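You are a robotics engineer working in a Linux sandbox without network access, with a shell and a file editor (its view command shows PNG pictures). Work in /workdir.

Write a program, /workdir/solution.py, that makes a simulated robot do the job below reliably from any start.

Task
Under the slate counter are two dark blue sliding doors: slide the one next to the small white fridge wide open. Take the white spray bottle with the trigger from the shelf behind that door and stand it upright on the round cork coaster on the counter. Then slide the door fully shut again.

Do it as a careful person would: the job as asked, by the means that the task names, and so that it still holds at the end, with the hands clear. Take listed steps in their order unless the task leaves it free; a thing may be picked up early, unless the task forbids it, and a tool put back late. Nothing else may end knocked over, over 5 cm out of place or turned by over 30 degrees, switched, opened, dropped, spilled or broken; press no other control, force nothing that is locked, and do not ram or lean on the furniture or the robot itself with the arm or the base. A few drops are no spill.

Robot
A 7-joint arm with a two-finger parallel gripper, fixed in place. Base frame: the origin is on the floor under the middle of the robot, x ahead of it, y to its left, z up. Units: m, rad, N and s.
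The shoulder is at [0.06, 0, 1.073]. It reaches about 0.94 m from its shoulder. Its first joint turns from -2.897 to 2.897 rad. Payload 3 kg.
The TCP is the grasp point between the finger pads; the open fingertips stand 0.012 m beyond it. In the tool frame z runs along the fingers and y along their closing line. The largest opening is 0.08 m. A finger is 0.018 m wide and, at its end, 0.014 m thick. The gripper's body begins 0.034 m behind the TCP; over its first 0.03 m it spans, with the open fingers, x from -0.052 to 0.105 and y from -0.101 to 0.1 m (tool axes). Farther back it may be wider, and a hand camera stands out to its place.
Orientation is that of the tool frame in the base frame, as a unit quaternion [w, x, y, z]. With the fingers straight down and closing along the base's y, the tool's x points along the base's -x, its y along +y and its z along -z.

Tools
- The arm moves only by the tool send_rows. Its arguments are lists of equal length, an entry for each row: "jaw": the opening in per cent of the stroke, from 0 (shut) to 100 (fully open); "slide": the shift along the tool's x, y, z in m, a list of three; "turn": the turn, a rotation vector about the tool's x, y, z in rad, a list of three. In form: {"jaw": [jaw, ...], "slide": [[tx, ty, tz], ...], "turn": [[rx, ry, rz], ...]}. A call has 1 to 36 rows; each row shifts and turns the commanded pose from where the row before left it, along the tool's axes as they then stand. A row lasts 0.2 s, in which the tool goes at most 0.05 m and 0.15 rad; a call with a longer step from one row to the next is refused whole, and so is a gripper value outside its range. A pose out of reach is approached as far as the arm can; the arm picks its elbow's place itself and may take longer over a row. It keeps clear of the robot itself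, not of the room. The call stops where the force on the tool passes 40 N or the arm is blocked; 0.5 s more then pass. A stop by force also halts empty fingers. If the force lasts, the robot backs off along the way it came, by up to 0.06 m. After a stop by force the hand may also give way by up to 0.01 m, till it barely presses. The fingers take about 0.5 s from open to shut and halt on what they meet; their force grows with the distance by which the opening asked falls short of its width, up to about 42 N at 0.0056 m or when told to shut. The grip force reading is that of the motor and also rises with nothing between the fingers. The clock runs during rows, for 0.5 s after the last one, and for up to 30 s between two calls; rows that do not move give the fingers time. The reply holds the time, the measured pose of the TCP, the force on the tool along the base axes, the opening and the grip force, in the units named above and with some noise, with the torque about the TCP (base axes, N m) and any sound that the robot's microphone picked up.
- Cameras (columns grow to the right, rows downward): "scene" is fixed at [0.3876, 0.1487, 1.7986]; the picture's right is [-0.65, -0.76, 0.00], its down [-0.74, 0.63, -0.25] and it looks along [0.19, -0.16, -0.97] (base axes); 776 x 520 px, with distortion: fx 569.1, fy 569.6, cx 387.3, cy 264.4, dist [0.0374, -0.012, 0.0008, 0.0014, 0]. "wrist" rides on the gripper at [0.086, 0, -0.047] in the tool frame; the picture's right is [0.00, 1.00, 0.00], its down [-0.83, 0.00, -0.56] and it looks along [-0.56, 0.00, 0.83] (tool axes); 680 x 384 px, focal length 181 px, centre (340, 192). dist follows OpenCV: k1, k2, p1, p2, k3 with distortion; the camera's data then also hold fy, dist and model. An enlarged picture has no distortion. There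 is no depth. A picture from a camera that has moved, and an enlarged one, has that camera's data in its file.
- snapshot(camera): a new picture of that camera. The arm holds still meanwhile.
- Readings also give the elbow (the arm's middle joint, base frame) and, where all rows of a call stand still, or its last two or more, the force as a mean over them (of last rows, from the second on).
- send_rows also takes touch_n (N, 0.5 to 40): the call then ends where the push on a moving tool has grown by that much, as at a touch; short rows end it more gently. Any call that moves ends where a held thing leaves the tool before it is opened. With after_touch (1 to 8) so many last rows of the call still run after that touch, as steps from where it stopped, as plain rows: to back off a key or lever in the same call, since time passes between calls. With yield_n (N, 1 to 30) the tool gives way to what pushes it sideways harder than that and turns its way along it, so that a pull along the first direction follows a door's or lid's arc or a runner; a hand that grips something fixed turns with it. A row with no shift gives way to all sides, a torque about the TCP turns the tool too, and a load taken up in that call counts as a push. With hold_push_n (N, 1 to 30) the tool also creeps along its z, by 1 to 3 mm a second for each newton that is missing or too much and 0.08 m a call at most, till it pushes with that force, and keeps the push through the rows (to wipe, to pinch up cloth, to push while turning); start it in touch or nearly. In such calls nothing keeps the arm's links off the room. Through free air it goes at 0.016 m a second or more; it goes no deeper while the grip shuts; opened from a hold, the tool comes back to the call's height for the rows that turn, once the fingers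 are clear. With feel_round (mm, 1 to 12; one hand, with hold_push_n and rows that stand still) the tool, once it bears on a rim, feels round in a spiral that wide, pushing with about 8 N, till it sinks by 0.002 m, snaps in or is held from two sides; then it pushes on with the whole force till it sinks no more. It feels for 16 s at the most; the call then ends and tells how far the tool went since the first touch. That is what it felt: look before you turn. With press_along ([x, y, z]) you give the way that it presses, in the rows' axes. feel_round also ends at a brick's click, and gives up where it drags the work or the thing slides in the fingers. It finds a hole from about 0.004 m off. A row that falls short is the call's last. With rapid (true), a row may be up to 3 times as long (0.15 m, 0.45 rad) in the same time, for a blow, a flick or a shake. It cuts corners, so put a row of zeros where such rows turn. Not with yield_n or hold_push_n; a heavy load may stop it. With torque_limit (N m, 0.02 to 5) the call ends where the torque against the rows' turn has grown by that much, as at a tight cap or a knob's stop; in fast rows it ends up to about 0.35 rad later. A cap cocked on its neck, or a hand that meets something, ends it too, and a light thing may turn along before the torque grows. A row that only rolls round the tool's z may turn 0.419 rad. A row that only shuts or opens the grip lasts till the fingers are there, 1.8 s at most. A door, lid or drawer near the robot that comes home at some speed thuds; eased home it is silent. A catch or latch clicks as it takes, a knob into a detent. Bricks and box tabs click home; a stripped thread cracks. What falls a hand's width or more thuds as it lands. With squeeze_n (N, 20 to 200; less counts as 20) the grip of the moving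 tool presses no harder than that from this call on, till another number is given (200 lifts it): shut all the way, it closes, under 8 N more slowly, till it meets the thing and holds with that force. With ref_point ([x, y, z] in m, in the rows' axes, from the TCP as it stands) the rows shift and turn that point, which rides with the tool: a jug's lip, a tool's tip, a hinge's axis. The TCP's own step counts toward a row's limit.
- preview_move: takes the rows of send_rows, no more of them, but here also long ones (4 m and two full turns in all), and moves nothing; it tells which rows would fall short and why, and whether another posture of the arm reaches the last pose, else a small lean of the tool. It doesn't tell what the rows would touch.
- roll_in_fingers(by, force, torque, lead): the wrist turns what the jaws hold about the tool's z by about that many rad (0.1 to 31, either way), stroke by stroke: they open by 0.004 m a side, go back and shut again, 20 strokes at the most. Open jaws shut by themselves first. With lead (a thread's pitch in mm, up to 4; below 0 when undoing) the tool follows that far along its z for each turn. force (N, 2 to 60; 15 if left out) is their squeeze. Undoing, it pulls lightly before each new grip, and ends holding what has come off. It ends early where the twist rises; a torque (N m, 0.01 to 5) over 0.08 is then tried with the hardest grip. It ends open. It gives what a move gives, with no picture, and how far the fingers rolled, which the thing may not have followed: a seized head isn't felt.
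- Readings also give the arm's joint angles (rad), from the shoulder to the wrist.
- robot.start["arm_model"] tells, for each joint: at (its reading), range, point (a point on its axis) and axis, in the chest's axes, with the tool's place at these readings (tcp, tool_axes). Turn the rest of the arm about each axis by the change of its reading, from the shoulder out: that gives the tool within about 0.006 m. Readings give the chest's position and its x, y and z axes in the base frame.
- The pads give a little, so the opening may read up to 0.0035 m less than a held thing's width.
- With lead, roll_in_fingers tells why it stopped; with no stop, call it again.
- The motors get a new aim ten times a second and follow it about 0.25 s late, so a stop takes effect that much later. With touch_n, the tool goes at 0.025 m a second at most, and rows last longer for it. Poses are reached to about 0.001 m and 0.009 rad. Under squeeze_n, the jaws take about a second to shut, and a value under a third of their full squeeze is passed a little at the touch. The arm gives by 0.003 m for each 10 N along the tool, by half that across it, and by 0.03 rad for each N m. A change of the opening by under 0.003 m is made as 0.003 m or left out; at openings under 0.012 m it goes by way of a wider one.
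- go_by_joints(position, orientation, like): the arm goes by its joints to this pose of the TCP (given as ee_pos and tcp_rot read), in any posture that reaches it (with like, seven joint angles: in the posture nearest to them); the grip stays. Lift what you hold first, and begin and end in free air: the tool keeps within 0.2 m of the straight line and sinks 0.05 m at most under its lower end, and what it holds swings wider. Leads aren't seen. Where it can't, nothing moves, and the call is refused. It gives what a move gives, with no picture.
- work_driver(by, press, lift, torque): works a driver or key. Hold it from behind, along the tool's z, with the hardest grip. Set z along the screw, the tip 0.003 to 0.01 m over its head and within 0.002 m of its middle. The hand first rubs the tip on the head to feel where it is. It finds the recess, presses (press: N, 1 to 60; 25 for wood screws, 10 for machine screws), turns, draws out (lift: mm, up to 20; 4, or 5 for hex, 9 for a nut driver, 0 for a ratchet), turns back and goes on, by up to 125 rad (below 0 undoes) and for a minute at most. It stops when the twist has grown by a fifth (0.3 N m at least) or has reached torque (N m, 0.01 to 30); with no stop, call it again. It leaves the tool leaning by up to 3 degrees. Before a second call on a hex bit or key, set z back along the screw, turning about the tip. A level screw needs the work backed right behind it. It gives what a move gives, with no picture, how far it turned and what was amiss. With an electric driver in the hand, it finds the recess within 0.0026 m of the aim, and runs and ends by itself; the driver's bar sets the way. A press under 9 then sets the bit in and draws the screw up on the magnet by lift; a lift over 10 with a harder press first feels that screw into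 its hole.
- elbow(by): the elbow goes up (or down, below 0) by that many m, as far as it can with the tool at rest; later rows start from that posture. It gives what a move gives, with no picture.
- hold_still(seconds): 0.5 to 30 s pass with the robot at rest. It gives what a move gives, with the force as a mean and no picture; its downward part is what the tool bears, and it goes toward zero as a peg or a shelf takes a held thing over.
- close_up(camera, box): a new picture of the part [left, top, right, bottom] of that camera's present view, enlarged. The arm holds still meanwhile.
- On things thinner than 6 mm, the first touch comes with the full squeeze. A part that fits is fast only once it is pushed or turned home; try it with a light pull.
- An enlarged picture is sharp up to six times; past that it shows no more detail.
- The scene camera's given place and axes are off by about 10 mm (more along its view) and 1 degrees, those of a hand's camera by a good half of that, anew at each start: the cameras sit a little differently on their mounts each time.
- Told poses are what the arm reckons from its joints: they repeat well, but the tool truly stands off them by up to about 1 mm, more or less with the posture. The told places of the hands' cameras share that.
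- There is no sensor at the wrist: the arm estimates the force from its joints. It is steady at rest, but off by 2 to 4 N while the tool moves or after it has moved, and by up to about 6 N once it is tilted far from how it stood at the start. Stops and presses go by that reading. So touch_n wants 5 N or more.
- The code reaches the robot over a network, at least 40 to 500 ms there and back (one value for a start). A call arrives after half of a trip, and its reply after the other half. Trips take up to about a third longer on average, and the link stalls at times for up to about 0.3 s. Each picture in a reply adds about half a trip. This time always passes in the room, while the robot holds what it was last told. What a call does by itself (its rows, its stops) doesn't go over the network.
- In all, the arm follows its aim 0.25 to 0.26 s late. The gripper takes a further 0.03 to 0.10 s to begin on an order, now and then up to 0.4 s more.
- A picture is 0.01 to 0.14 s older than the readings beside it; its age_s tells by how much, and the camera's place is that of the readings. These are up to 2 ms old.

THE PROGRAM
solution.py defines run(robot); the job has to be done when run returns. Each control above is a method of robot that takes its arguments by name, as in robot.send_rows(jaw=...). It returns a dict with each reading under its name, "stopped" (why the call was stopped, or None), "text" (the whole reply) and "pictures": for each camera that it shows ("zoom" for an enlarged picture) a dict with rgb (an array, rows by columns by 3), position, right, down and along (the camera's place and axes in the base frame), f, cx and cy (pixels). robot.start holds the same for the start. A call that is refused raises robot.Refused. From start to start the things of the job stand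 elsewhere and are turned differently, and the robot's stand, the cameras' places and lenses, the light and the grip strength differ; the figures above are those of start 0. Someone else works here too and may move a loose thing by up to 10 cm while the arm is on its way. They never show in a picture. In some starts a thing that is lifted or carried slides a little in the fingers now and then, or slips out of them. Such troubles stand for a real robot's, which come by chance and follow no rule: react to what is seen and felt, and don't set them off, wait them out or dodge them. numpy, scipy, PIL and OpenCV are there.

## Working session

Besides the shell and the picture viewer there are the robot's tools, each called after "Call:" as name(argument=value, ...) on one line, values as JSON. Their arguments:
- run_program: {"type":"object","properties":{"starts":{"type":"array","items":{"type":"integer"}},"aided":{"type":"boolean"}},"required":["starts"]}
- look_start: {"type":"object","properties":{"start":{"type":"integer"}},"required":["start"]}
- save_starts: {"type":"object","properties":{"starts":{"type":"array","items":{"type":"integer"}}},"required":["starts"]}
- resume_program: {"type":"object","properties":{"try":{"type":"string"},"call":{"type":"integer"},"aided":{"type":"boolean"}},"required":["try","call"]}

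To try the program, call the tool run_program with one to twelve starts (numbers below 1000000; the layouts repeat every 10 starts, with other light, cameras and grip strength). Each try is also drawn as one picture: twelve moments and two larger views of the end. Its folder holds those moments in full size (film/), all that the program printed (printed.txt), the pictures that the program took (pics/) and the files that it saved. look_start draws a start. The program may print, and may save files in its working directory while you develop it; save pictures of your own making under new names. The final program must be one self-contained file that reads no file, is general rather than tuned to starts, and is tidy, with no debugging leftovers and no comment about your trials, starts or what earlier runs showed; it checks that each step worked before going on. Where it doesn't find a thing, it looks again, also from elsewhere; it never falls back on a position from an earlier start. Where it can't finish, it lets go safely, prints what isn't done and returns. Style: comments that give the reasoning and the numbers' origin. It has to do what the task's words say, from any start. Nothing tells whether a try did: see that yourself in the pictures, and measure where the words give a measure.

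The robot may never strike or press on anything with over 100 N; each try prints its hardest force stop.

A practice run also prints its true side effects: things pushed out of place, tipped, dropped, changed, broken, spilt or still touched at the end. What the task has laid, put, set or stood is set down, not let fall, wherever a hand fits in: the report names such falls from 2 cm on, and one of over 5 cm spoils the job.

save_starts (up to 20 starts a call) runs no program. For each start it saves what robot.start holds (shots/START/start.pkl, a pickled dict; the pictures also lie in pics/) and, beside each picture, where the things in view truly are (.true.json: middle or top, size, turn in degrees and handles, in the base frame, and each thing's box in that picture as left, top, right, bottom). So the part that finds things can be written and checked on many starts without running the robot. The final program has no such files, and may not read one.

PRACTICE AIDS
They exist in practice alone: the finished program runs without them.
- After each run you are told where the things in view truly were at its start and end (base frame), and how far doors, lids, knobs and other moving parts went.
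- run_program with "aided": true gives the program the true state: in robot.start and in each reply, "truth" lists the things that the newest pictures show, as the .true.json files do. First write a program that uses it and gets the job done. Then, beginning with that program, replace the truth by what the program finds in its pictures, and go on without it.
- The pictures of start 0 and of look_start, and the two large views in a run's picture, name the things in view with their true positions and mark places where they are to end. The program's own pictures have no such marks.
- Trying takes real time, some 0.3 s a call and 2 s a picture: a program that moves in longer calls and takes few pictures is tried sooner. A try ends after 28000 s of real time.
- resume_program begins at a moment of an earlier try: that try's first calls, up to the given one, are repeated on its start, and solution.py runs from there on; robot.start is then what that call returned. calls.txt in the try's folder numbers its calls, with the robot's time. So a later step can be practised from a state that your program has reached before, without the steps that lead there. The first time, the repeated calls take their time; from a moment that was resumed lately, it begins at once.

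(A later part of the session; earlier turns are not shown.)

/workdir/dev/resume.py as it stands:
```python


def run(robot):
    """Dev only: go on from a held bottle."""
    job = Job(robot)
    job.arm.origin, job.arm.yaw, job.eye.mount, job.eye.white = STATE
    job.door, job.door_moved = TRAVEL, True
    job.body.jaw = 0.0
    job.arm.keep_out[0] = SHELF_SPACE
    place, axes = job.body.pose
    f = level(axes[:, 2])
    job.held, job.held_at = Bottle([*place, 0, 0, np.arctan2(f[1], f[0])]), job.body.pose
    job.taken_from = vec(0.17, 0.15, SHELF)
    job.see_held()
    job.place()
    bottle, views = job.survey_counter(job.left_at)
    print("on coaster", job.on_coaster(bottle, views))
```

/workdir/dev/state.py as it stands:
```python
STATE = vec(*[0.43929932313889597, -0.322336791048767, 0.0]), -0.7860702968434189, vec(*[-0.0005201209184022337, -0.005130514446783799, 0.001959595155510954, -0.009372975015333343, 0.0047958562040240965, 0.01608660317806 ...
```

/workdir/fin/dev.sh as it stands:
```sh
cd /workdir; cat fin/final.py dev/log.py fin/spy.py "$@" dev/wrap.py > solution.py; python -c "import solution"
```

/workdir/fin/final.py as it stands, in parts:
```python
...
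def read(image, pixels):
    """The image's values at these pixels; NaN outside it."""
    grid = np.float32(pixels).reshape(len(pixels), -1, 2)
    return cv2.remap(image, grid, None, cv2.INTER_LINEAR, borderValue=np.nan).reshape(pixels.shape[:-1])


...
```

```bash
cd /workdir; for s in 200 207; do echo == $s; awk '/held/{f=1} f' runs/038_start$s/trace.txt | head -62 | cut -c1-230; done
```

```text
== 200
   held 0.98 [0.1956 0.1136 0.6409 0.0077 0.0144 0.0081] [ 0.0019 -0.0032 -0.0013]
53 send_ro 89.2 [0.1847 0.1179 0.6444] F [-4.5 -0.9 -9.3] gap 0.0300 ff 33.7 q [ 0.24  1.48 -0.36  1.23 -2.42  1.01  0.  ] cl 0.017 sl 0.25 {}  
54 go_by_j 90.2 [0.1847 0.118  0.6444] F [-4.3 -2.2 -7.5] gap 0.0300 ff 34.0 q [ 0.2   1.47 -0.31  1.23 -2.46  1.03 -0.02] cl 0.018 sl 0.26 off 0.03  
55 send_ro 91.8 [0.1772 0.1241 0.65  ] F [-2.8 -1.4 -7.4] gap 0.0300 ff 33.9 q [ 0.22  1.43 -0.32  1.3  -2.45  1.05 -0.01] cl 0.017 sl 0.30 {}  
56 go_by_j 93.1 [0.1775 0.1247 0.6496] F [-5.  -2.3 -8.4] gap 0.0300 ff 34.2 q [ 0.16  1.41 -0.24  1.3  -2.51  1.08 -0.05] cl 0.019 sl 0.32 off 0.03  
57 send_ro 94.7 [0.1614 0.1327 0.6586] F [ -4.9  -3.4 -10.4] gap 0.0302 ff 34.2 q [ 0.2   1.35 -0.25  1.42 -2.51  1.13 -0.02] cl 0.023 sl 0.35 {}  
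58 send_ro 96.5 [0.1386 0.1429 0.6597] F [-3.5 -2.6 -7.8] gap 0.0302 ff 34.0 q [ 0.24  1.31 -0.24  1.53 -2.5   1.18  0.01] cl 0.026 sl 0.36 {}  
59 send_ro 98.5 [0.1097 0.1564 0.6598] F [-3.8 -1.8 -7.2] gap 0.0302 ff 33.7 q [ 0.28  1.26 -0.24  1.65 -2.48  1.25  0.04] cl 0.040 sl 0.38 {}  
60 send_ro 100.9 [0.0593 0.1802 0.6595] F [-2.1 -1.2 -7. ] gap 0.0302 ff 34.3 q [ 0.33  1.2  -0.2   1.83 -2.44  1.36  0.07] cl 0.075 sl 0.42 {}  
61 send_ro 103.1 [0.0207 0.1993 0.66  ] F [-4.4 -3.8 -7.6] gap 0.0302 ff 33.8 q [ 0.38  1.16 -0.18  1.95 -2.4   1.44  0.1 ] cl 0.100 sl 0.46 {}  
62 snapshot
   held 0.99 [ 0.02    0.1976  0.6533  0.1492  0.1147 -0.0073] [-0.0006 -0.0017 -0.0067]
63 snapshot
   coaster scene 0.99 [0.106 0.232 0.916] 
64 send_ro 108.2 [-0.0566  0.1148  0.6928] F [-5.6  0.2 -8.6] gap 0.0300 ff 34.0 q [ 0.28  1.04 -0.1   2.08 -1.98  1.48  0.02] cl 0.083 sl 0.68 {}  
65 send_ro 111.2 [-0.1427  0.0679  0.7357] F [ -3.3   1.9 -10.1] gap 0.0300 ff 33.6 q [ 0.2   0.9  -0.06  2.2  -1.59  1.52 -0.04] cl 0.076 sl 0.82 {}  
66 send_ro 114.1 [-0.1912  0.0885  0.8045] F [ -4.5   1.2 -10.8] gap 0.0300 ff 33.7 q [ 0.17  0.71  0.02  2.28 -1.27  1.63 -0.14] cl 0.074 sl 0.75 {}  
67 go_by_j 115.2 [-0.1916  0.0888  0.8051] F [ -4.3   1.  -11.3] gap 0.0300 ff 34.2 q [ 0.12  0.71  0.07  2.29 -1.29  1.66 -0.13] cl 0.074 sl 0.75 off 0.03  
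68 send_ro 118.2 [-0.2237  0.1298  0.8931] F [ -4.5   1.8 -11.1] gap 0.0300 ff 34.1 q [ 0.15  0.47  0.13  2.36 -1.03  1.79 -0.24] cl 0.075 sl 0.68 {}  
69 go_by_j 119.3 [-0.2243  0.1291  0.8928] F [ -4.7   1.8 -10.4] gap 0.0300 ff 33.9 q [ 0.05  0.48  0.23  2.35 -1.05  1.83 -0.22] cl 0.076 sl 0.68 off 0.04  
70 send_ro 123.2 [-0.1524  0.2816  0.9712] F [-4.8 -0.1 -9.3] gap 0.0300 ff 34.2 q [ 0.26  0.34  0.39  2.32 -1.23  1.88 -0.42] cl 0.111 sl 0.72 {}  
71 go_by_j 124.4 [-0.1514  0.2814  0.9711] F [-4.9  0.8 -9.1] gap 0.0300 ff 33.7 q [ 0.12  0.37  0.53  2.31 -1.26  1.93 -0.41] cl 0.111 sl 0.73 off 0.01  
72 send_ro 128.6 [-0.1198  0.4666  1.1215] F [-6.  -0.7 -9.3] gap 0.0300 ff 33.6 q [ 0.28  0.16  0.67  2.17 -1.46  1.84 -0.82] cl 0.106 sl 0.87 {}  
73 send_ro 132.1 [-0.0283  0.5489  1.1761] F [-6.3 -2.4 -9.1] gap 0.0298 ff 33.6 q [ 0.23  0.16  0.63  2.04 -1.8   1.41 -0.96] cl 0.137 sl 1.00 {}  
74 send_ro 134.5 [0.0266 0.5544 1.182 ] F [-5.  -2.4 -7.6] gap 0.0298 ff 34.4 q [ 0.09  0.21  0.65  1.97 -2.    1.16 -0.95] cl 0.153 sl 0.86 {}  
75 snapshot
   held 0.99 [0.0261 0.5527 1.1753 0.1177 0.173  0.1914] [-0.0004 -0.0017 -0.0067]
   coaster wrist 0.98 [0.094 0.248 0.916] 
76 send_ro 140.6 [0.0949 0.2497 1.1714] F [-6.2  0.5 -6.6] gap 0.0298 ff 33.8 q [-0.11  0.16  0.4   2.02 -1.92  1.19 -0.92] cl 0.152 sl 0.94 {}  
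77 go_by_j 142.3 [0.0953 0.2491 1.1713] F [-4.7 -0.8 -8.9] gap 0.0298 ff 34.0 q [-0.45  0.21  0.77  2.02 -1.97  1.25 -0.94] cl 0.148 sl 0.89 off 0.05  
78 snapshot
   held 0.99 [ 0.0939  0.2476  1.1644  0.1825  0.088  -0.356 ] [-0.0014 -0.0014 -0.0069]
   coaster hover 0.0 [0.316 0.534 0.916] 
79 send_ro 145.6 [0.095  0.2511 1.1317] F [-6.9 -1.  -7.3] gap 0.0300 ff 34.2 q [-0.36  0.33  0.71  2.07 -2.18  1.49 -0.86] cl 0.133 sl 0.68 {'touch_n': 8}  
80 snapshot
   held 0.99 [ 0.0937  0.2484  1.1256  0.0044 -0.0005 -0.3671] [-0.0013 -0.0027 -0.0061]
81 send_ro 147.7 [0.0951 0.2509 1.1228] F [-6.7 -1.8 -6.1] gap 0.0300 ff 33.9 q [-0.35  0.35  0.7   2.08 -2.2   1.51 -0.85] cl 0.126 sl 0.66 {'touch_n': 8}  
82 send_ro 150.2 [0.0953 0.2505 1.1123] F [-6.  -1.  -4.1] gap 0.0298 ff 34.0 q [-0.34  0.37  0.69  2.08 -2.21  1.53 -0.84] cl 0.115 sl 0.65 {'touch_n': 6} stopped in row 9: the force on the tool changed by as much as was asked; t
83 snapshot
   held 0.99 [ 0.0933  0.2485  1.1062  0.005   0.0143 -0.3525] [-0.002  -0.002  -0.0061]
84 send_ro 152.9 [0.0954 0.2507 1.1122] F [-5.4 -0.6 -2.2] gap 0.0391 ff 0.1 q [-0.34  0.37  0.69  2.08 -2.21  1.53 -0.84] cl 0.115 sl 0.65 {}  
85 send_ro 154.5 [0.0952 0.2509 1.1026] F [-5.2  0.1  2.8] gap 0.0391 ff 1.3 q [-0.33  0.39  0.68  2.08 -2.22  1.55 -0.82] cl 0.105 sl 0.64 {'touch_n': 8}  
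86 send_ro 156.3 [0.0952 0.2508 1.1024] F [-6.5 -0.5  1.5] gap 0.0651 ff 0.1 q [-0.33  0.39  0.68  2.08 -2.22  1.54 -0.83] cl 0.105 sl 0.64 {}  
87 send_ro 158.6 [0.0522 0.2927 1.0874] F [-4.  -2.6 -0.1] gap 0.0651 ff 0.0 q [-0.27  0.35  0.72  2.18 -2.13  1.64 -0.8 ] cl 0.101 sl 0.73 {}  
88 go_by_j 160.4 [0.0349 0.3087 1.1116] F [-6.1 -1.1 -0.3] gap 0.0651 ff 0.0 q [-0.72  0.37  1.24  2.2  -2.02  1.59 -0.88] cl 0.125 sl 0.84 off 0.03  
89 go_by_j 161.6 [-0.0048  0.3492  1.1113] F [-5.3 -0.7 -0.6] gap 0.0651 ff 0.1 q [-0.71  0.37  1.35  2.25 -1.94  1.7  -0.86] cl 0.117 sl 0.78 off 0.02  
90 go_by_j 162.7 [-0.0245  0.369   1.1121] F [-4.2 -3.2  0.7] gap 0.0651 ff 0.1 q [-0.64  0.29  1.32  2.26 -1.86  1.68 -0.84] cl 0.119 sl 0.77 off 0.06  
91 go_by_j 164.6 [-0.0198  0.3821  1.1231] F [-6.1 -1.9  0.3] gap 0.0651 ff 0.0 q [-0.36 -0.12  0.83  2.44 -2.23  1.05 -0.6 ] cl 0.150 sl 0.60 off 0.02  
92 go_by_j 166.3 [-0.0739  0.2771  1.1047] F [-4.7 -0.4  1.6] gap 0.0651 ff 0.0 q [-0.27 -0.39  0.43  2.6  -2.57  0.51 -0.29] cl 0.090 sl 0.29 off 0.03  
93 snapshot
94 go_by_j 168.8 [-0.0595  0.3198  1.1052] F [-5.8 -2.6  1.5] gap 0.0651 ff 0.0 q [-0.29 -0.31  0.63  2.53 -1.95  0.74 -0.69] cl 0.101 sl 0.50 off 0.00  
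95 snapshot
   survey [0.96 0.99] [ 0.1048  0.2488  1.1044  0.      0.     -0.3089]
   coaster under 0.23 [0.094 0.248 0.916] [0.1048 0.2488 0.9154]
   coaster under 0.23 [0.094 0.248 0.916] [0.1048 0.2488 0.9154]
96 send_ro 172.4 [-0.0598  0.3199  1.1051] F [-4.3 -3.1  2.3] gap 0.0244 ff 0.0 q [-0.29 -0.31  0.63  2.54 -1.95  0.74 -0.68] cl 0.102 sl 0.50 {}  
97 go_by_j 175.2 [-0.0283  0.5274  1.0601] F [-4.  -2.4  3. ] gap 0.0244 ff 0.0 q [ 0.32  0.13  0.34  2.13 -1.49  0.84 -0.63] cl 0.169 sl 0.91 off 0.04  
98 go_by_j 177.2 [-0.1184  0.7432  0.9454] F [-2.5 -1.3  2.2] gap 0.0244 ff 0.1 q [ 0.98  0.54  0.01  1.73 -1.02  0.93 -0.6 ] cl 0.136 sl 1.19 off 0.01  
99 go_by_j 178.8 [-0.1201  0.7153  0.7738] F [-3.1  0.1  1.4] gap 0.0244 ff 0.0 q [ 1.2   0.92 -0.21  1.65 -1.26  0.96 -0.36] cl 0.127 sl 0.81 off 0.01  
100 go_by_j 180.5 [-0.0774  0.5886  0.6406] F [-6.1 -1.3  3. ] gap 0.0244 ff 0.1 q [ 1.33  1.33 -0.43  1.67 -1.73  1.06  0.02] cl 0.102 sl 0.40 off 0.02  
101 go_by_j 181.7 [-0.0605  0.5406  0.6155] F [-4.7 -1.8  1.3] gap 0.0244 ff 0.0 q [ 1.35  1.45 -0.5   1.7  -1.9   1.09  0.15] cl 0.084 sl 0.28 off 0.02  
102 snapshot
== 207
   held 0.92 [ 0.1893  0.1141  0.6406 -0.0044  0.0268  0.0108] [ 0.0017 -0.0018 -0.0011]
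59 send_ro 86.3 [0.1782 0.1149 0.6443] F [-2.6  1.6 -6.4] gap 0.0299 ff 42.1 q [ 0.24  1.46 -0.38  1.28 -2.53  1.03  0.1 ] cl 0.013 sl 0.26 {}  
60 go_by_j 87.2 [0.1783 0.1157 0.6446] F [-1.7  2.2 -6.6] gap 0.0297 ff 41.7 q [ 0.19  1.44 -0.31  1.29 -2.59  1.06  0.06] cl 0.015 sl 0.28 off 0.01  
61 send_ro 88.6 [0.1713 0.1201 0.6509] F [-1.9  1.7 -6.7] gap 0.0297 ff 42.1 q [ 0.21  1.4  -0.32  1.35 -2.58  1.08  0.06] cl 0.014 sl 0.28 {}  
62 go_by_j 89.6 [0.1705 0.1204 0.6502] F [-2.2  1.7 -6.3] gap 0.0297 ff 42.1 q [ 0.17  1.4  -0.26  1.36 -2.63  1.11  0.04] cl 0.017 sl 0.23 off 0.04  
63 send_ro 91.0 [0.1561 0.1277 0.6581] F [-4.2  2.4 -6.1] gap 0.0297 ff 41.9 q [ 0.2   1.34 -0.27  1.46 -2.63  1.14  0.06] cl 0.023 sl 0.24 {}  
64 send_ro 92.6 [0.1328 0.1361 0.6607] F [-2.2  0.7 -6. ] gap 0.0297 ff 42.0 q [ 0.23  1.29 -0.27  1.58 -2.62  1.2   0.08] cl 0.030 sl 0.25 {}  
65 send_ro 94.4 [0.098  0.148  0.6612] F [-3.1  2.3 -5. ] gap 0.0297 ff 42.3 q [ 0.28  1.24 -0.26  1.72 -2.6   1.28  0.12] cl 0.048 sl 0.26 {}  
66 send_ro 96.8 [0.0325 0.1718 0.6607] F [-0.9  2.5 -5.7] gap 0.0297 ff 42.0 q [ 0.34  1.18 -0.22  1.94 -2.54  1.43  0.15] cl 0.099 sl 0.32 {}  
67 send_ro 98.2 [0.0207 0.1765 0.6611] F [-1.5  2.5 -5.5] gap 0.0297 ff 41.4 q [ 0.35  1.17 -0.22  1.98 -2.54  1.46  0.16] cl 0.103 sl 0.32 {}  
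68 snapshot
   held 0.97 [0.0235 0.1747 0.6574 0.0509 0.0563 0.0423] [ 0.0028 -0.0018 -0.0037]
69 snapshot
   coaster scene 0.89 [0.162 0.252 0.916] 
70 send_ro 103.4 [-0.0602  0.0821  0.661 ] F [-3.9  1.6 -6.4] gap 0.0297 ff 41.9 q [ 0.22  1.13 -0.12  2.04 -2.09  1.48  0.08] cl 0.109 sl 0.60 {}  
71 send_ro 107.2 [-0.1905 -0.0788  0.6866] F [-2.5  2.2 -6.7] gap 0.0297 ff 41.8 q [-0.08  1.07 -0.12  2.04 -1.63  1.46 -0.03] cl 0.097 sl 0.66 {}  
72 send_ro 110.8 [-0.3632 -0.1754  0.7188] F [-2.   0.3 -8.4] gap 0.0297 ff 41.4 q [-0.39  1.01 -0.19  2.02 -1.19  1.46 -0.16] cl 0.105 sl 0.72 {}  
73 send_ro 114.6 [-0.4359 -0.2575  0.8042] F [-4.3 -0.2 -8.5] gap 0.0297 ff 42.2 q [-0.58  0.88 -0.3   1.94 -1.04  1.53 -0.41] cl 0.129 sl 0.84 {}  
74 send_ro 117.9 [-0.3559 -0.3359  0.9215] F [-3.  -0.3 -7.8] gap 0.0297 ff 42.6 q [-0.54  0.74 -0.34  1.83 -1.22  1.55 -0.64] cl 0.068 sl 0.99 {}  
75 send_ro 121.3 [-0.2724 -0.3785  1.066 ] F [-2.8  1.  -8.3] gap 0.0297 ff 42.4 q [-0.48  0.58 -0.37  1.7  -1.37  1.5  -0.9 ] cl 0.119 sl 1.14 {}  
76 go_by_j 122.2 [-0.2723 -0.3785  1.0656] F [-2.3  0.1 -6.8] gap 0.0297 ff 42.2 q [-0.54  0.57 -0.29  1.7  -1.4   1.54 -0.9 ] cl 0.118 sl 1.16 off 0.04  
77 send_ro 126.4 [-0.1603 -0.3445  1.311 ] F [-2.7  0.7 -6.9] gap 0.0297 ff 42.1 q [-0.42  0.31 -0.27  1.53 -1.53  1.4  -1.31] cl 0.135 sl 1.06 {}  
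78 go_by_j 127.4 [-0.1593 -0.3446  1.3104] F [-2.9 -0.2 -6.9] gap 0.0297 ff 41.4 q [-0.57  0.3  -0.1   1.52 -1.57  1.44 -1.31] cl 0.133 sl 1.06 off 0.04  
79 send_ro 132.4 [ 0.0232 -0.0616  1.4536] F [-3.5  0.9 -6.5] gap 0.0295 ff 42.2 q [-0.27  0.1   0.11  1.48 -1.59  1.31 -1.55] cl 0.145 sl 1.02 {}  
80 go_by_j 133.4 [ 0.024  -0.0616  1.4526] F [-4.1  1.2 -6.8] gap 0.0293 ff 42.0 q [-0.43  0.11  0.29  1.48 -1.61  1.32 -1.55] cl 0.144 sl 1.02 off 0.06  
81 send_ro 138.5 [0.1071 0.3111 1.3899] F [-1.8  0.9 -5.3] gap 0.0293 ff 42.4 q [-0.09  0.15  0.51  1.58 -1.69  1.26 -1.42] cl 0.146 sl 1.11 {}  
82 go_by_j 139.5 [0.1083 0.3107 1.3892] F [-2.2  0.6 -6.6] gap 0.0293 ff 41.7 q [-0.22  0.17  0.66  1.57 -1.72  1.28 -1.43] cl 0.145 sl 1.11 off 0.07  
83 send_ro 143.6 [0.098  0.5315 1.2096] F [-1.7  0.8 -6.2] gap 0.0292 ff 41.5 q [-0.01  0.39  0.74  1.74 -2.03  1.22 -1.1 ] cl 0.148 sl 0.83 {}  
84 go_by_j 144.7 [0.0977 0.5329 1.2088] F [-2.   2.2 -6.2] gap 0.0292 ff 42.0 q [-0.14  0.44  0.91  1.74 -2.09  1.28 -1.13] cl 0.144 sl 0.77 off 0.03  
85 send_ro 147.0 [0.0793 0.5755 1.1794] F [-2.2  1.7 -7. ] gap 0.0295 ff 41.3 q [-0.08  0.47  0.9   1.78 -2.15  1.26 -1.06] cl 0.146 sl 0.71 {}  
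86 snapshot
   held 0.99 [0.0846 0.5722 1.1728 0.0812 0.1897 0.2113] [ 0.0053 -0.0033 -0.0066]
   coaster wrist 0.99 [0.172 0.248 0.916] 
87 send_ro 153.0 [0.1712 0.2536 1.1708] F [-3.8  2.3 -6.7] gap 0.0293 ff 42.1 q [-0.36  0.46  0.72  1.74 -2.06  1.29 -1.05] cl 0.116 sl 0.80 {}  
88 go_by_j 154.2 [0.1698 0.2536 1.1711] F [-3.2  0.9 -6.7] gap 0.0293 ff 41.5 q [-0.18  0.4   0.49  1.73 -1.99  1.22 -1.02] cl 0.116 sl 0.87 off 0.04  
89 snapshot
   held 0.99 [ 0.173   0.248   1.1649  0.155   0.0961 -0.3356] [ 0.0032 -0.0056 -0.0062]
   coaster hover 0.0 [0.13  0.328 0.916] 
90 send_ro 157.2 [0.1677 0.2546 1.1304] F [-2.6  2.1 -5.2] gap 0.0293 ff 41.9 q [-0.1   0.48  0.42  1.78 -2.18  1.4  -0.9 ] cl 0.117 sl 0.68 {'touch_n': 8}  
91 snapshot
   held 0.99 [ 0.1711  0.2477  1.1251  0.0068  0.0168 -0.3277] [ 0.0034 -0.0069 -0.0053]
92 send_ro 158.8 [0.1688 0.2557 1.1209] F [-4.   2.8 -6.5] gap 0.0293 ff 41.2 q [-0.09  0.5   0.42  1.78 -2.19  1.41 -0.88] cl 0.115 sl 0.67 {'touch_n': 8}  
93 send_ro 160.8 [0.1685 0.2557 1.1133] F [-3.2  3.4 -1.6] gap 0.0292 ff 41.8 q [-0.09  0.52  0.41  1.78 -2.2   1.43 -0.87] cl 0.107 sl 0.66 {'touch_n': 6} stopped in row 7: the force on the tool changed by as much as was asked; t
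94 snapshot
   held 0.99 [ 0.1711  0.2497  1.1072  0.0613  0.0645 -0.338 ] [ 0.0026 -0.006  -0.0061]
95 send_ro 162.9 [0.1684 0.2559 1.1123] F [-4.6  3.7 -1. ] gap 0.0392 ff 0.0 q [-0.09  0.52  0.41  1.78 -2.2   1.43 -0.87] cl 0.107 sl 0.66 {}  
96 send_ro 164.3 [0.1685 0.255  1.1035] F [-3.5  2.8  2.9] gap 0.0392 ff 0.0 q [-0.08  0.53  0.4   1.78 -2.21  1.44 -0.85] cl 0.098 sl 0.65 {'touch_n': 8}  
97 send_ro 165.9 [0.1685 0.2549 1.1034] F [-3.6  2.6  2.8] gap 0.0653 ff 0.1 q [-0.08  0.53  0.4   1.78 -2.21  1.44 -0.85] cl 0.098 sl 0.65 {}  
98 send_ro 167.8 [0.1256 0.2977 1.0888] F [-1.5  1.   2.3] gap 0.0653 ff 0.0 q [-0.02  0.48  0.43  1.91 -2.14  1.54 -0.82] cl 0.085 sl 0.72 {}  
99 go_by_j 169.1 [0.1133 0.3096 1.1125] F [-3.6  2.1  2.7] gap 0.0653 ff 0.0 q [-0.28  0.43  0.74  1.92 -2.02  1.45 -0.92] cl 0.135 sl 0.85 off 0.06  
100 go_by_j 170.4 [0.057  0.3657 1.1114] F [-2.7  1.   2.8] gap 0.0653 ff 0.1 q [-0.46  0.5   1.1   2.04 -2.04  1.7  -0.94] cl 0.115 sl 0.83 off 0.04  
101 go_by_j 171.3 [0.0382 0.3836 1.1114] F [-3.2  1.7  1.3] gap 0.0653 ff 0.1 q [-0.43  0.48  1.12  2.06 -2.    1.73 -0.92] cl 0.112 sl 0.87 off 0.02  
102 go_by_j 172.1 [0.0199 0.402  1.112 ] F [-1.2  2.   2.3] gap 0.0653 ff 0.0 q [-0.39  0.46  1.13  2.08 -1.96  1.77 -0.91] cl 0.110 sl 0.91 off 0.02  
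103 go_by_j 173.9 [0.0518 0.3613 1.1238] F [-3.3  3.1  2.3] gap 0.0653 ff 0.0 q [-0.45  0.11  0.84  2.24 -2.31  1.07 -0.59] cl 0.165 sl 0.56 off 0.04  
104 go_by_j 175.4 [0.0045 0.2777 1.1051] F [-2.7  1.9  3.5] gap 0.0653 ff 0.1 q [-0.56 -0.16  0.69  2.36 -2.58  0.53 -0.34] cl 0.170 sl 0.28 off 0.01  
105 snapshot
106 go_by_j 177.1 [0.0179 0.32   1.1048] F [-0.9  0.6  0.8] gap 0.0653 ff 0.0 q [-0.36 -0.04  0.66  2.31 -2.03  0.83 -0.74] cl 0.173 sl 0.72 off 0.01  
107 snapshot
   survey [0.92 0.96] [ 0.1709  0.2593  1.1051  0.      0.     -0.3099]
   coaster under 0.06 [0.172 0.25  0.916] [0.1709 0.2593 0.9161]
   coaster under 0.07 [0.172 0.248 0.916] [0.1709 0.2593 0.9161]
108 send_ro 182.8 [0.018  0.3197 1.1053] F [-1.   0.9  0.8] gap 0.0241 ff 0.2 q [-0.36 -0.04  0.66  2.31 -2.03  0.83 -0.75] cl 0.173 sl 0.73 {}  
```

```bash
cd /workdir; python - <<'E'
import re,glob
for d in sorted(glob.glob('runs/038_*')):
    T=open(d+'/trace.txt').read().split('\n')
    offs=[float(m.group(1)) for l in T for m in [re.search(r'off (\d\.\d+)',l)] if m]
    cl=[(float(m.group(1)),l.split()[0]) for l in T for m in [re.search(r'cl (-?\d\.\d+)',l)] if m]
    F=[]
    for l in T:
        m=re.search(r' F \[([^\]]*)\]',l)
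        if m: F.append((round(sum(float(x)**2 for x in m.group(1).split())**.5,1),l.split()[0]))
    print(d,'max off',max(offs),'min cl',sorted(cl)[:3],'maxF',sorted(F)[-3:], 'REF',sum('REFUSED' in l for l in T),'snd',[l.split()[0]+l[l.rfind('['):] for l in T if 'sound' in l or 'hear' in l])
E
```

```text
runs/038_start102 max off 0.08 min cl [(0.016, '52'), (0.018, '54'), (0.019, '50')] maxF [(11.9, '63'), (11.9, '71'), (12.3, '64')] REF 0 snd []
runs/038_start108 max off 0.16 min cl [(0.014, '70'), (0.015, '68'), (0.015, '69')] maxF [(10.7, '147'), (10.7, '148'), (11.1, '152')] REF 0 snd []
runs/038_start115 max off 0.42 min cl [(0.011, '55'), (0.012, '53'), (0.013, '54')] maxF [(11.3, '105'), (11.5, '97'), (11.6, '101')] REF 0 snd ["179['heard: thud']"]
runs/038_start200 max off 0.06 min cl [(0.016, '51'), (0.017, '53'), (0.017, '55')] maxF [(12.0, '57'), (12.1, '67'), (12.1, '68')] REF 0 snd ["121['heard: thud']"]
runs/038_start201 max off 0.28 min cl [(0.007, '56'), (0.009, '36'), (0.012, '54')] maxF [(10.8, '84'), (11.5, '86'), (11.6, '85')] REF 0 snd ["162['heard: thud']"]
runs/038_start203 max off 0.24 min cl [(0.013, '75'), (0.015, '76'), (0.017, '74')] maxF [(14.0, '108'), (14.1, '128'), (14.7, '121')] REF 0 snd []
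runs/038_start204 max off 0.23 min cl [(0.015, '49'), (0.015, '53'), (0.016, '51')] maxF [(12.3, '18'), (13.0, '19'), (13.8, '20')] REF 0 snd []
runs/038_start206 max off 0.09 min cl [(0.013, '63'), (0.015, '61'), (0.015, '64')] maxF [(11.8, '77'), (11.8, '81'), (12.6, '61')] REF 0 snd []
runs/038_start207 max off 0.07 min cl [(0.01, '57'), (0.013, '59'), (0.014, '61')] maxF [(12.2, '128'), (12.3, '28'), (12.5, '32')] REF 0 snd ["130['heard: thud']"]
runs/038_start219 max off 0.19 min cl [(0.009, '61'), (0.011, '59'), (0.011, '63')] maxF [(8.9, '79'), (9.0, '84'), (9.1, '82')] REF 0 snd []
runs/038_start3375 max off 0.56 min cl [(0.011, '68'), (0.012, '70'), (0.013, '69')] maxF [(10.8, '29'), (11.7, '28'), (11.7, '32')] REF 0 snd ["190['heard: thud']"]
runs/038_start39769 max off 0.11 min cl [(0.02, '50'), (0.02, '52'), (0.021, '48')] maxF [(11.5, '55'), (11.6, '63'), (12.3, '56')] REF 0 snd []
```

```bash
cd /workdir; for s in 115 3375; do echo == $s; grep -n -B4 -A4 "off 0.[3-9]" runs/038_start$s/trace.txt | cut -c1-200; done; grep -B3 -A3 "^56 " runs/038_start201/trace.txt | cut -c1-200; cat dev/mkres.py
```

```text
== 115
150-   coaster wrist 0.99 [0.088 0.284 0.916] 
151-128 send_ro 240.7 [-0.0067 -0.0002  1.2821] F [ 2.2  2.4 -7.4] gap 0.0290 ff 23.0 q [-1.74  1.4   1.81  1.88 -2.28  0.3  -2.22] cl 0.166 sl 0.32 {}  
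152-129 go_by_j 242.1 [-0.0069 -0.0003  1.2832] F [ 1.3  2.  -7. ] gap 0.0290 ff 23.1 q [-1.77  1.18  1.73  1.82 -2.41  0.15 -1.88] cl 0.159 sl 0.45 off 0.19  
153-130 send_ro 245.2 [0.0564 0.099  1.3108] F [ 1.3  2.5 -7.8] gap 0.0290 ff 22.8 q [-1.56  1.1   1.8   1.85 -2.52  0.59 -1.7 ] cl 0.146 sl 0.34 {}  
154:131 go_by_j 246.5 [0.0569 0.0997 1.3098] F [ 2.   2.9 -7.1] gap 0.0290 ff 22.7 q [-1.61  0.85  1.7   1.8  -2.53  0.45 -1.44] cl 0.146 sl 0.33 off 0.34  
155-132 send_ro 249.7 [0.0926 0.2048 1.2535] F [ 1.   2.5 -7.3] gap 0.0290 ff 22.6 q [-1.34  0.74  1.6   1.91 -2.52  0.92 -1.28] cl 0.137 sl 0.34 {}  
156:133 go_by_j 250.7 [0.0928 0.2048 1.2529] F [ 1.4  3.6 -8.5] gap 0.0290 ff 23.2 q [-1.34  0.67  1.57  1.9  -2.5   0.88 -1.23] cl 0.138 sl 0.37 off 0.42  
157-134 send_ro 253.7 [0.0851 0.2855 1.1764] F [ 2.3  3.1 -7.1] gap 0.0290 ff 22.8 q [-1.07  0.64  1.43  2.01 -2.44  1.23 -1.11] cl 0.135 sl 0.42 {}  
158-135 snapshot
159-   held 0.98 [ 0.0885  0.2838  1.1663  0.0067  0.022  -0.6951] [ 0.0035 -0.0018 -0.0101]
160-   coaster hover 0.0 [0.024 0.242 0.916] 
== 3375
1-   kitchen 0.66
2-1 go_by_j 3.3 [-0.2439  0.4622  1.3693] F [ 1.1 -1.1  1.6] gap 0.0800 ff 0.0 q [ 0.9  -0.62 -0.55  1.99  0.52  1.53  0.48] cl 0.130 sl 1.05 off 0.04  
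3:2 go_by_j 5.5 [-0.1612  0.2174  1.4125] F [ 2.1 -2.   3.2] gap 0.0800 ff 0.1 q [ 0.74 -0.27 -1.22  1.86  1.4   2.03  0.01] cl 0.089 sl 1.09 off 0.56  
4-3 go_by_j 7.2 [-0.1087  0.1986  1.3602] F [ 1.3 -3.1  1.1] gap 0.0800 ff 0.0 q [ 0.4  -0.07 -1.    1.9   1.51  1.98 -0.03] cl 0.096 sl 1.14 off 0.02  
5-4 go_by_j 8.7 [-0.0599  0.1424  1.268 ] F [ 2.7 -3.7  3.4] gap 0.0800 ff 0.1 q [ 0.08  0.11 -0.77  1.95  1.61  1.89 -0.07] cl 0.106 sl 1.09 off 0.02  
6-5 go_by_j 10.1 [-0.0434  0.0584  1.1481] F [ 3.6 -1.9  2.6] gap 0.0800 ff 0.1 q [-0.24  0.3  -0.55  1.98  1.71  1.82 -0.11] cl 0.113 sl 1.05 off 0.03  
7-6 go_by_j 12.3 [-0.0693 -0.0276  1.0152] F [ 3.1 -2.1  3.8] gap 0.0800 ff 0.0 q [-0.55  0.5  -0.35  2.02  1.81  1.75 -0.14] cl 0.121 sl 1.02 off 0.02  
53 send_ro 77.5 [0.1953 0.121  0.629 ] F [-1.2  0.9  0.7] gap 0.0460 ff 0.2 q [-0.13  1.54  0.56  1.36  2.43  1.02 -0.27] cl 0.037 sl 0.19 {'touch_n': 8}  
54 send_ro 79.8 [0.2309 0.1155 0.6286] F [-2.3  1.3 -0.5] gap 0.0460 ff 0.1 q [-0.04  1.61  0.57  1.17  2.43  0.94 -0.22] cl 0.012 sl 0.12 {'touch_n': 8}  
55 send_ro 81.4 [0.2307 0.1151 0.6288] F [-2.2  1.1 -0.1] gap 0.0304 ff 24.6 q [-0.04  1.61  0.57  1.17  2.43  0.94 -0.22] cl 0.012 sl 0.12 {}  
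56 send_ro 82.7 [0.23   0.1162 0.6401] F [-1.1  0.9 -8.8] gap 0.0304 ff 25.6 q [-0.06  1.57  0.58  1.22  2.44  0.94 -0.24] cl 0.007 sl 0.16 {}  
57 snapshot
   held 0.91 [0.2317 0.1167 0.6397 0.0151 0.0075 0.0188] [ 0.0018  0.0004 -0.0004]
58 send_ro 85.1 [0.2173 0.1165 0.6443] F [-0.1 -0.1 -6.9] gap 0.0304 ff 24.6 q [-0.1   1.54  0.58  1.3   2.45  0.97 -0.27] cl 0.016 sl 0.19 {}  
import sys,os; sys.path.insert(0,'/workdir/dev')
from replay import *
j,L,W,at=load(sys.argv[1])
open('/workdir/dev/state.py','w').write("STATE = vec(*%s), %r, vec(*%s), vec(*%s)\n"%(j.arm.origin.tolist(),float(j.arm.yaw),j.eye.mount.tolist(),[float(x) for x in j.eye.white]))
os.system('bash /workdir/fin/dev.sh dev/state.py dev/resume.py')
```

Call:
run_program(starts=[200,207], aided=true)

```text
start 200: the program ran to its end; ended at 226 s after 127 calls; force stops 0; side effects: none; picture: runs/039_start200/film.png
truly, at the start (base frame, m): shelf cupboard sliding door middle [0.659, 0.07, 0.441], slid to 0.0 (shut 0.0, open 0.54); cork coaster middle [0.733, 0.03, 0.913], turned 102.0 degrees
truly, at the end (base frame, m): shelf cupboard sliding door middle [0.659, 0.07, 0.441], slid to 0.0 (shut 0.0, open 0.54); desengordurante bottle middle [0.744, 0.034, 1.051], turned -107.0 degrees; cork coaster middle [0.733, 0.03, 0.913], turned 102.0 degrees; small fridge door middle [0.655, -0.556, 0.451], turned to 0.0 degrees (shut 0.0, open 112.0)
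truly, parts that move: shelf cupboard sliding door slides from 0 (shut) to 540 (open) mm: 0 at the start, 0 to 540 on the way, 0 at the end; small fridge door turns from 0 (shut) to 112 (open) degrees: 0 at the start, 0 to 0 on the way, 0 at the end; sink cupboard sliding door slides from 0 (shut) to 540 (open) mm: 0 at the start, 0 to 0 on the way, 0 at the end; desengordurante bottle trigger turns from 0 (shut) to 20 (open) degrees: -0 at the start, -0 to -0 on the way, -0 at the end
Done: the bottle stands on the coaster and the door is shut.

start 207: the program ran to its end; ended at 217 s after 137 calls; force stops 0; side effects: none; picture: runs/039_start207/film.png
truly, at the start (base frame, m): shelf cupboard sliding door middle [0.658, 0.07, 0.441], slid to 0.0 (shut 0.0, open 0.54); cork coaster middle [0.81, 0.033, 0.913], turned 4.0 degrees
truly, at the end (base frame, m): shelf cupboard sliding door middle [0.658, 0.07, 0.441], slid to 0.0 (shut 0.0, open 0.54); desengordurante bottle middle [0.817, 0.036, 1.051], turned -114.0 degrees; cork coaster middle [0.81, 0.033, 0.913], turned 4.0 degrees; small fridge door middle [0.655, -0.556, 0.451], turned to 0.0 degrees (shut 0.0, open 112.0)
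truly, parts that move: shelf cupboard sliding door slides from 0 (shut) to 540 (open) mm: 0 at the start, 0 to 540 on the way, 0 at the end; small fridge door turns from 0 (shut) to 112 (open) degrees: 0 at the start, 0 to 0 on the way, 0 at the end; sink cupboard sliding door slides from 0 (shut) to 540 (open) mm: 0 at the start, 0 to 0 on the way, 0 at the end; desengordurante bottle trigger turns from 0 (shut) to 20 (open) degrees: -0 at the start, -0 to -0 on the way, -0 at the end
Done: the bottle stands on the coaster and the door is shut.
```

```bash
cd /workdir; for s in 200 207; do echo == $s; awk '/held/{f=1} f' runs/039_start$s/trace.txt | grep -v "go_by_j" | cut -c1-150 | sed 's/ ff .*//' | head -75; done
```

```text
== 200
   held 0.97 [0.1953 0.1147 0.6411 0.0055 0.0152 0.0073] [ 0.0018 -0.0025 -0.0009]
52 send_ro 86.2 [0.1834 0.1187 0.6461] F [-4.1 -0.9 -7.5] gap 0.0300
        BOTTLE [0.1873 0.1196 0.591 ] yaw -0.0 tilt 0 [0.46 0.73] rel [ 0.0039  0.0009 -0.0551]
53 send_ro 87.8 [0.1719 0.1279 0.6532] F [-4.5 -2.9 -8.3] gap 0.0300
        BOTTLE [0.1763 0.1286 0.598 ] yaw -0.0 tilt 1 [0.46 0.73] rel [ 0.0044  0.0007 -0.0552]
55 send_ro 90.7 [0.1546 0.1362 0.6598] F [-4.5 -3.  -5.9] gap 0.0300
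        BOTTLE [0.1583 0.1366 0.605 ] yaw -0.0 tilt 0 [0.47 0.74] rel [ 0.0037  0.0004 -0.0548]
56 send_ro 92.5 [0.1292 0.1467 0.6605] F [-2.5 -2.9 -7.9] gap 0.0300
        BOTTLE [0.1333 0.1476 0.606 ] yaw -0.0 tilt 1 [0.47 0.74] rel [ 0.0041  0.0009 -0.0545]
57 send_ro 94.6 [0.0943 0.1635 0.6599] F [-3.6 -3.7 -8.4] gap 0.0300
        BOTTLE [0.0983 0.1636 0.605 ] yaw -0.0 tilt 0 [0.47 0.74] rel [ 0.004   0.0001 -0.0549]
58 send_ro 97.4 [0.0202 0.1987 0.6609] F [-2.8 -1.8 -7.6] gap 0.0300
        BOTTLE [0.0243 0.1997 0.606 ] yaw -0.0 tilt 0 [0.47 0.74] rel [ 0.0041  0.001  -0.0549]
59 snapshot
   held 0.99 [0.0217 0.1973 0.6596 0.0157 0.0189 0.0153] [ 0.0014 -0.0014 -0.0013]
60 snapshot
   coaster scene 1.0 [0.106 0.232 0.916] 
61 send_ro 102.6 [-0.0175  0.0792  0.6894] F [-4.4 -0.1 -8.5] gap 0.0300
        BOTTLE [-0.0138  0.0787  0.635 ] yaw -23.0 tilt 1 [0.5  0.77] rel [ 0.0037 -0.0005 -0.0544]
63 send_ro 107.1 [-0.1193  0.0112  0.6794] F [ -6.1   1.7 -10.1] gap 0.0298
        BOTTLE [-0.1158  0.0118  0.623 ] yaw -47.0 tilt 3 [0.48 0.76] rel [ 0.0035  0.0006 -0.0564]
65 send_ro 111.4 [-0.1811 -0.066   0.7556] F [ -4.5   2.1 -10.7] gap 0.0298
        BOTTLE [-0.1779 -0.0661  0.699 ] yaw -66.0 tilt 3 [0.56 0.84] rel [ 0.0032 -0.0001 -0.0566]
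        BOTTLE [-0.1779 -0.0671  0.699 ] yaw -66.0 tilt 3 [0.56 0.84] rel [ 0.0034 -0.0006 -0.0565]
67 send_ro 115.8 [-0.2255 -0.116   0.8402] F [ -6.3   2.  -12. ] gap 0.0298
        BOTTLE [-0.2219 -0.1171  0.784 ] yaw -79.0 tilt 3 [0.65 0.92] rel [ 0.0036 -0.0011 -0.0562]
        BOTTLE [-0.2219 -0.1181  0.784 ] yaw -79.0 tilt 3 [0.65 0.92] rel [ 0.0031 -0.0015 -0.0563]
69 send_ro 120.0 [-0.1956 -0.1183  0.9412] F [ -6.7   2.5 -11.2] gap 0.0298
        BOTTLE [-0.1919 -0.1201  0.885 ] yaw -81.0 tilt 3 [0.75 1.02] rel [ 0.0037 -0.0018 -0.0562]
71 send_ro 124.2 [-0.1757 -0.1074  1.0409] F [ -5.1   2.3 -12.4] gap 0.0298
        BOTTLE [-0.1719 -0.1091  0.985 ] yaw -80.0 tilt 3 [0.85 1.12] rel [ 0.0038 -0.0017 -0.0559]
        BOTTLE [-0.1729 -0.1081  0.984 ] yaw -80.0 tilt 3 [0.85 1.12] rel [ 0.0033 -0.0014 -0.0564]
73 send_ro 129.8 [-0.0512  0.0827  1.1613] F [ -6.9   1.9 -10.4] gap 0.0296
        BOTTLE [-0.0468  0.0848  1.104 ] yaw -57.0 tilt 6 [0.96 1.24] rel [ 0.0044  0.0021 -0.0573]
        BOTTLE [-0.0468  0.0848  1.102 ] yaw -58.0 tilt 6 [0.96 1.24] rel [ 0.0044  0.0025 -0.0579]
75 send_ro 135.9 [0.0348 0.4281 1.1801] F [-5.1 -2.4 -8.7] gap 0.0294
        BOTTLE [0.0325 0.4357 1.121 ] yaw -8.0 tilt 10 [0.98 1.26] rel [-0.0023  0.0076 -0.0591]
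76 send_ro 139.1 [0.026  0.5549 1.176 ] F [-5.7 -2.2 -5.9] gap 0.0294
        BOTTLE [0.0216 0.5607 1.117 ] yaw 11.0 tilt 10 [0.97 1.26] rel [-0.0044  0.0058 -0.059 ]
        BOTTLE [0.0206 0.5617 1.117 ] yaw 11.0 tilt 10 [0.97 1.26] rel [-0.004   0.0062 -0.0596]
78 snapshot
   held 0.99 [0.0264 0.5533 1.1707 0.0816 0.1899 0.2496] [ 0.0018 -0.0022 -0.0059]
   coaster wrist 0.98 [0.094 0.248 0.916] 
79 send_ro 146.5 [0.0944 0.2499 1.1698] F [-7.5  1.9 -8.1] gap 0.0294
        BOTTLE [0.0934 0.2576 1.111 ] yaw -19.0 tilt 10 [0.97 1.25] rel [-0.001   0.0077 -0.0588]
        BOTTLE [0.0924 0.2586 1.111 ] yaw -19.0 tilt 10 [0.97 1.25] rel [-0.0008  0.0076 -0.0596]
81 snapshot
   held 0.99 [ 0.0926  0.2487  1.165   0.1574  0.1142 -0.302 ] [-0.0006 -0.0023 -0.0056]
   coaster hover 0.0 [0.282 0.502 0.916] 
82 send_ro 151.6 [0.0945 0.2508 1.1304] F [-6.2 -1.  -7.3] gap 0.0294
        BOTTLE [0.1004 0.2486 1.071 ] yaw -18.0 tilt 2 [0.93 1.21] rel [ 0.0059 -0.0022 -0.0594]
83 snapshot
        BOTTLE [0.1014 0.2496 1.07  ] yaw -18.0 tilt 2 [0.93 1.21] rel [ 0.0069 -0.0012 -0.0604]
   held 0.99 [ 0.0948  0.2483  1.1245  0.0062 -0.0017 -0.3006] [ 0.0003 -0.0026 -0.0059]
84 send_ro 153.6 [0.0937 0.2505 1.1225] F [-5.  -1.3 -6. ] gap 0.0294
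        BOTTLE [0.1004 0.2486 1.063 ] yaw -18.0 tilt 2 [0.93 1.2 ] rel [ 0.0067 -0.0019 -0.0595]
85 send_ro 156.2 [0.0943 0.2513 1.1111] F [-6.8 -0.4 -2.2] gap 0.0294
        BOTTLE [0.1004 0.2486 1.052 ] yaw -18.0 tilt 2 [0.92 1.19] rel [ 0.0061 -0.0027 -0.0591]
86 snapshot
   held 0.99 [ 0.0941  0.2482  1.1062  0.0026  0.0031 -0.3021] [-0.0002 -0.0032 -0.0049]
87 send_ro 158.9 [0.0938 0.2505 1.111 ] F [-5.5 -0.2  0.6] gap 0.0395
        BOTTLE [0.1024 0.2516 1.051 ] yaw -17.0 tilt 1 [0.92 1.19] rel [ 0.0086  0.0011 -0.06  ]
88 send_ro 160.3 [0.0938 0.2509 1.1026] F [-5.9  1.   3.4] gap 0.0397
        BOTTLE [0.1034 0.2506 1.051 ] yaw -17.0 tilt 1 [0.92 1.19] rel [ 0.0096 -0.0003 -0.0516]
89 send_ro 162.1 [0.0939 0.251  1.1021] F [-7.2 -0.6  2.2] gap 0.0647
        BOTTLE [0.1054 0.2516 1.051 ] yaw -17.0 tilt 0 [0.92 1.19] rel [ 0.0115  0.0006 -0.0511]
90 send_ro 164.3 [0.051  0.2933 1.0877] F [-4.9 -1.8 -1. ] gap 0.0647
96 snapshot
98 snapshot
   survey [0.97 0.99] [ 0.1075  0.2486  1.1043  0.      0.     -0.283 ]
   coaster under 0.26 [0.094 0.248 0.916] [0.1075 0.2486 0.9153]
   coaster under 0.26 [0.094 0.248 0.916] [0.1075 0.2486 0.9153]
99 send_ro 177.9 [-0.0597  0.3201  1.105 ] F [-6.5 -2.4  1.9] gap 0.0244
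104 snapshot
   handle 1.68 540.23
== 207
   held 0.94 [ 0.187   0.1142  0.6331  0.1362  0.0673 -0.0226] [-0.0002 -0.0016 -0.007 ]
59 send_ro 86.4 [0.1783 0.1139 0.6444] F [-3.3  1.5 -4.5] gap 0.0306
        BOTTLE [0.1774 0.1243 0.584 ] yaw -4.0 tilt 8 [0.44 0.73] rel [-0.0009  0.0105 -0.0604]
        BOTTLE [0.1774 0.1253 0.583 ] yaw -4.0 tilt 8 [0.44 0.73] rel [-0.0009  0.0101 -0.0604]
61 send_ro 88.7 [0.1703 0.1203 0.6494] F [-1.9  1.4 -5.7] gap 0.0304
        BOTTLE [0.1694 0.1313 0.589 ] yaw -4.0 tilt 9 [0.45 0.73] rel [-0.0009  0.011  -0.0604]
        BOTTLE [0.1694 0.1313 0.589 ] yaw -3.0 tilt 9 [0.45 0.73] rel [-0.001   0.0109 -0.0599]
63 send_ro 90.9 [0.156  0.1276 0.6576] F [-3.7  2.3 -6.2] gap 0.0304
        BOTTLE [0.1554 0.1373 0.598 ] yaw -4.0 tilt 9 [0.46 0.74] rel [-0.0006  0.0097 -0.0596]
64 send_ro 92.5 [0.1336 0.1355 0.6601] F [-2.7  0.8 -7. ] gap 0.0304
        BOTTLE [0.1324 0.1463 0.6   ] yaw -3.0 tilt 9 [0.46 0.74] rel [-0.0012  0.0108 -0.0601]
65 send_ro 94.2 [0.0984 0.1477 0.6603] F [-3.   2.7 -5.3] gap 0.0304
        BOTTLE [0.0974 0.1583 0.6   ] yaw -3.0 tilt 9 [0.46 0.74] rel [-0.001   0.0106 -0.0603]
66 send_ro 96.8 [0.0203 0.177  0.6601] F [-0.8  2.7 -5.6] gap 0.0304
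        BOTTLE [0.0194 0.1873 0.6   ] yaw -4.0 tilt 9 [0.46 0.74] rel [-0.0009  0.0103 -0.0601]
67 snapshot
        BOTTLE [0.0194 0.1873 0.599 ] yaw -4.0 tilt 9 [0.46 0.74] rel [-0.0009  0.0103 -0.0611]
   held 0.98 [ 0.0204  0.1764  0.6525  0.1521  0.0713 -0.0356] [ 0.0001 -0.0007 -0.0076]
68 snapshot
   coaster scene 0.89 [0.162 0.252 0.916] 
69 send_ro 101.5 [-0.041   0.3454  0.6938] F [-2.9  0.8 -8.5] gap 0.0304
        BOTTLE [-0.0426  0.3553  0.634 ] yaw -2.0 tilt 9 [0.49 0.78] rel [-0.0016  0.0099 -0.0598]
        BOTTLE [-0.0426  0.3553  0.633 ] yaw -2.0 tilt 9 [0.49 0.78] rel [-0.0019  0.0099 -0.0606]
71 send_ro 105.9 [-0.1056  0.4508  0.714 ] F [-4.2  1.6 -7.3] gap 0.0304
        BOTTLE [-0.1067  0.4613  0.654 ] yaw -9.0 tilt 9 [0.51 0.8 ] rel [-0.001   0.0105 -0.06  ]
        BOTTLE [-0.1067  0.4613  0.652 ] yaw -9.0 tilt 9 [0.51 0.8 ] rel [-0.001   0.0105 -0.061 ]
73 send_ro 109.8 [-0.1251  0.558   0.7883] F [-3.7  1.8 -6.5] gap 0.0302
        BOTTLE [-0.1257  0.5683  0.728 ] yaw -15.0 tilt 9 [0.58 0.87] rel [-0.0006  0.0103 -0.0603]
75 send_ro 114.6 [-0.1074  0.6508  1.001 ] F [-3.3  1.6 -6.5] gap 0.0295
        BOTTLE [-0.1137  0.6593  0.941 ] yaw -1.0 tilt 10 [0.8  1.08] rel [-0.0063  0.0085 -0.06  ]
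        BOTTLE [-0.1127  0.6583  0.941 ] yaw -2.0 tilt 10 [0.8  1.08] rel [-0.0061  0.0082 -0.0595]
77 send_ro 119.3 [-0.0556  0.6229  1.1859] F [-2.4  2.4 -6.3] gap 0.0295
        BOTTLE [-0.0607  0.6323  1.126 ] yaw -8.0 tilt 10 [0.98 1.27] rel [-0.0051  0.0094 -0.0599]
78 send_ro 123.5 [0.1209 0.4135 1.2209] F [-2.8  2.1 -5. ] gap 0.0295
        BOTTLE [0.1174 0.4233 1.161 ] yaw -19.0 tilt 10 [1.02 1.3 ] rel [-0.0035  0.0098 -0.0599]
        BOTTLE [0.1184 0.4243 1.163 ] yaw -18.0 tilt 10 [1.02 1.31] rel [-0.0038  0.0103 -0.0597]
80 send_ro 128.5 [0.0825 0.5739 1.1819] F [-3.3  1.6 -4.8] gap 0.0295
        BOTTLE [0.0763 0.5823 1.122 ] yaw 2.0 tilt 10 [0.98 1.26] rel [-0.0062  0.0084 -0.0599]
81 snapshot
        BOTTLE [0.0753 0.5813 1.122 ] yaw 2.0 tilt 10 [0.98 1.26] rel [-0.0072  0.0074 -0.0599]
   held 0.99 [0.0825 0.5725 1.1752 0.1088 0.1701 0.0697] [-0.     -0.0014 -0.0067]
   coaster wrist 0.99 [0.17  0.25  0.916] 
82 send_ro 132.8 [0.109  0.5243 1.1655] F [-2.5  1.8 -6.5] gap 0.0295
        BOTTLE [0.1033 0.5333 1.106 ] yaw -4.0 tilt 10 [0.96 1.25] rel [-0.0057  0.009  -0.0595]
        BOTTLE [0.1043 0.5333 1.106 ] yaw -4.0 tilt 10 [0.96 1.25] rel [-0.005   0.0082 -0.0593]
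84 send_ro 137.2 [0.1312 0.4649 1.1636] F [-3.1  2.6 -4.6] gap 0.0295
        BOTTLE [0.1263 0.4743 1.104 ] yaw -10.0 tilt 10 [0.96 1.25] rel [-0.0049  0.0094 -0.0596]
86 send_ro 143.2 [0.1704 0.2512 1.1708] F [-4.3  2.6 -5.9] gap 0.0295
        BOTTLE [0.1684 0.2613 1.111 ] yaw -28.0 tilt 10 [0.97 1.25] rel [-0.002   0.0101 -0.0598]
        BOTTLE [0.1694 0.2603 1.112 ] yaw -28.0 tilt 10 [0.97 1.25] rel [-0.0016  0.0097 -0.06  ]
88 snapshot
        BOTTLE [0.1694 0.2603 1.113 ] yaw -28.0 tilt 10 [0.97 1.25] rel [-0.0016  0.0097 -0.059 ]
   held 0.97 [ 0.1705  0.2488  1.166   0.1699  0.0804 -0.4713] [-0.0005 -0.0018 -0.006 ]
   coaster hover 0.0 [0.08  0.246 0.916] 
89 send_ro 147.7 [0.1703 0.2534 1.1313] F [-4.2  2.8 -4.7] gap 0.0293
        BOTTLE [0.1714 0.2553 1.07  ] yaw -26.0 tilt 3 [0.93 1.21] rel [ 0.0011  0.0019 -0.0613]
90 snapshot
   held 0.98 [ 0.1701  0.251   1.1249  0.0454  0.0761 -0.4271] [-0.0001 -0.0024 -0.0064]
91 send_ro 149.3 [0.1691 0.2531 1.1229] F [-3.9  3.1 -4.8] gap 0.0293
        BOTTLE [0.1744 0.2523 1.063 ] yaw -26.0 tilt 2 [0.93 1.2 ] rel [ 0.0053 -0.0008 -0.0599]
92 send_ro 151.6 [0.1698 0.2528 1.1121] F [-3.6  2.1 -1.5] gap 0.0293
        BOTTLE [0.1744 0.2513 1.052 ] yaw -26.0 tilt 2 [0.92 1.19] rel [ 0.0046 -0.0015 -0.0601]
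93 snapshot
   held 0.98 [ 0.1698  0.2496  1.106   0.001   0.0052 -0.4278] [ 0.0001 -0.0032 -0.0061]
94 send_ro 153.7 [0.1699 0.2528 1.1119] F [-3.6  2.2  0.5] gap 0.0394
        BOTTLE [0.1774 0.2553 1.051 ] yaw -24.0 tilt 0 [0.92 1.19] rel [ 0.0075  0.0025 -0.0609]
95 send_ro 155.1 [0.1696 0.2523 1.1024] F [-2.6  3.4  3.7] gap 0.0396
        BOTTLE [0.1774 0.2543 1.051 ] yaw -24.0 tilt 0 [0.92 1.19] rel [ 0.0078  0.002  -0.0514]
96 send_ro 157.4 [0.1698 0.2523 1.1016] F [-3.5  2.3  3. ] gap 0.0646
        BOTTLE [0.1784 0.2544 1.051 ] yaw -24.0 tilt 0 [0.92 1.19] rel [ 0.0086  0.002  -0.0506]
97 send_ro 159.4 [0.1271 0.295  1.0862] F [-3.3  1.7  1.2] gap 0.0646
104 snapshot
106 snapshot
   survey [0.95 0.96] [ 0.1809  0.2498  1.1045  0.      0.     -0.371 ]
   coaster under 0.21 [0.172 0.25  0.916] [0.1809 0.2498 0.9155]
```

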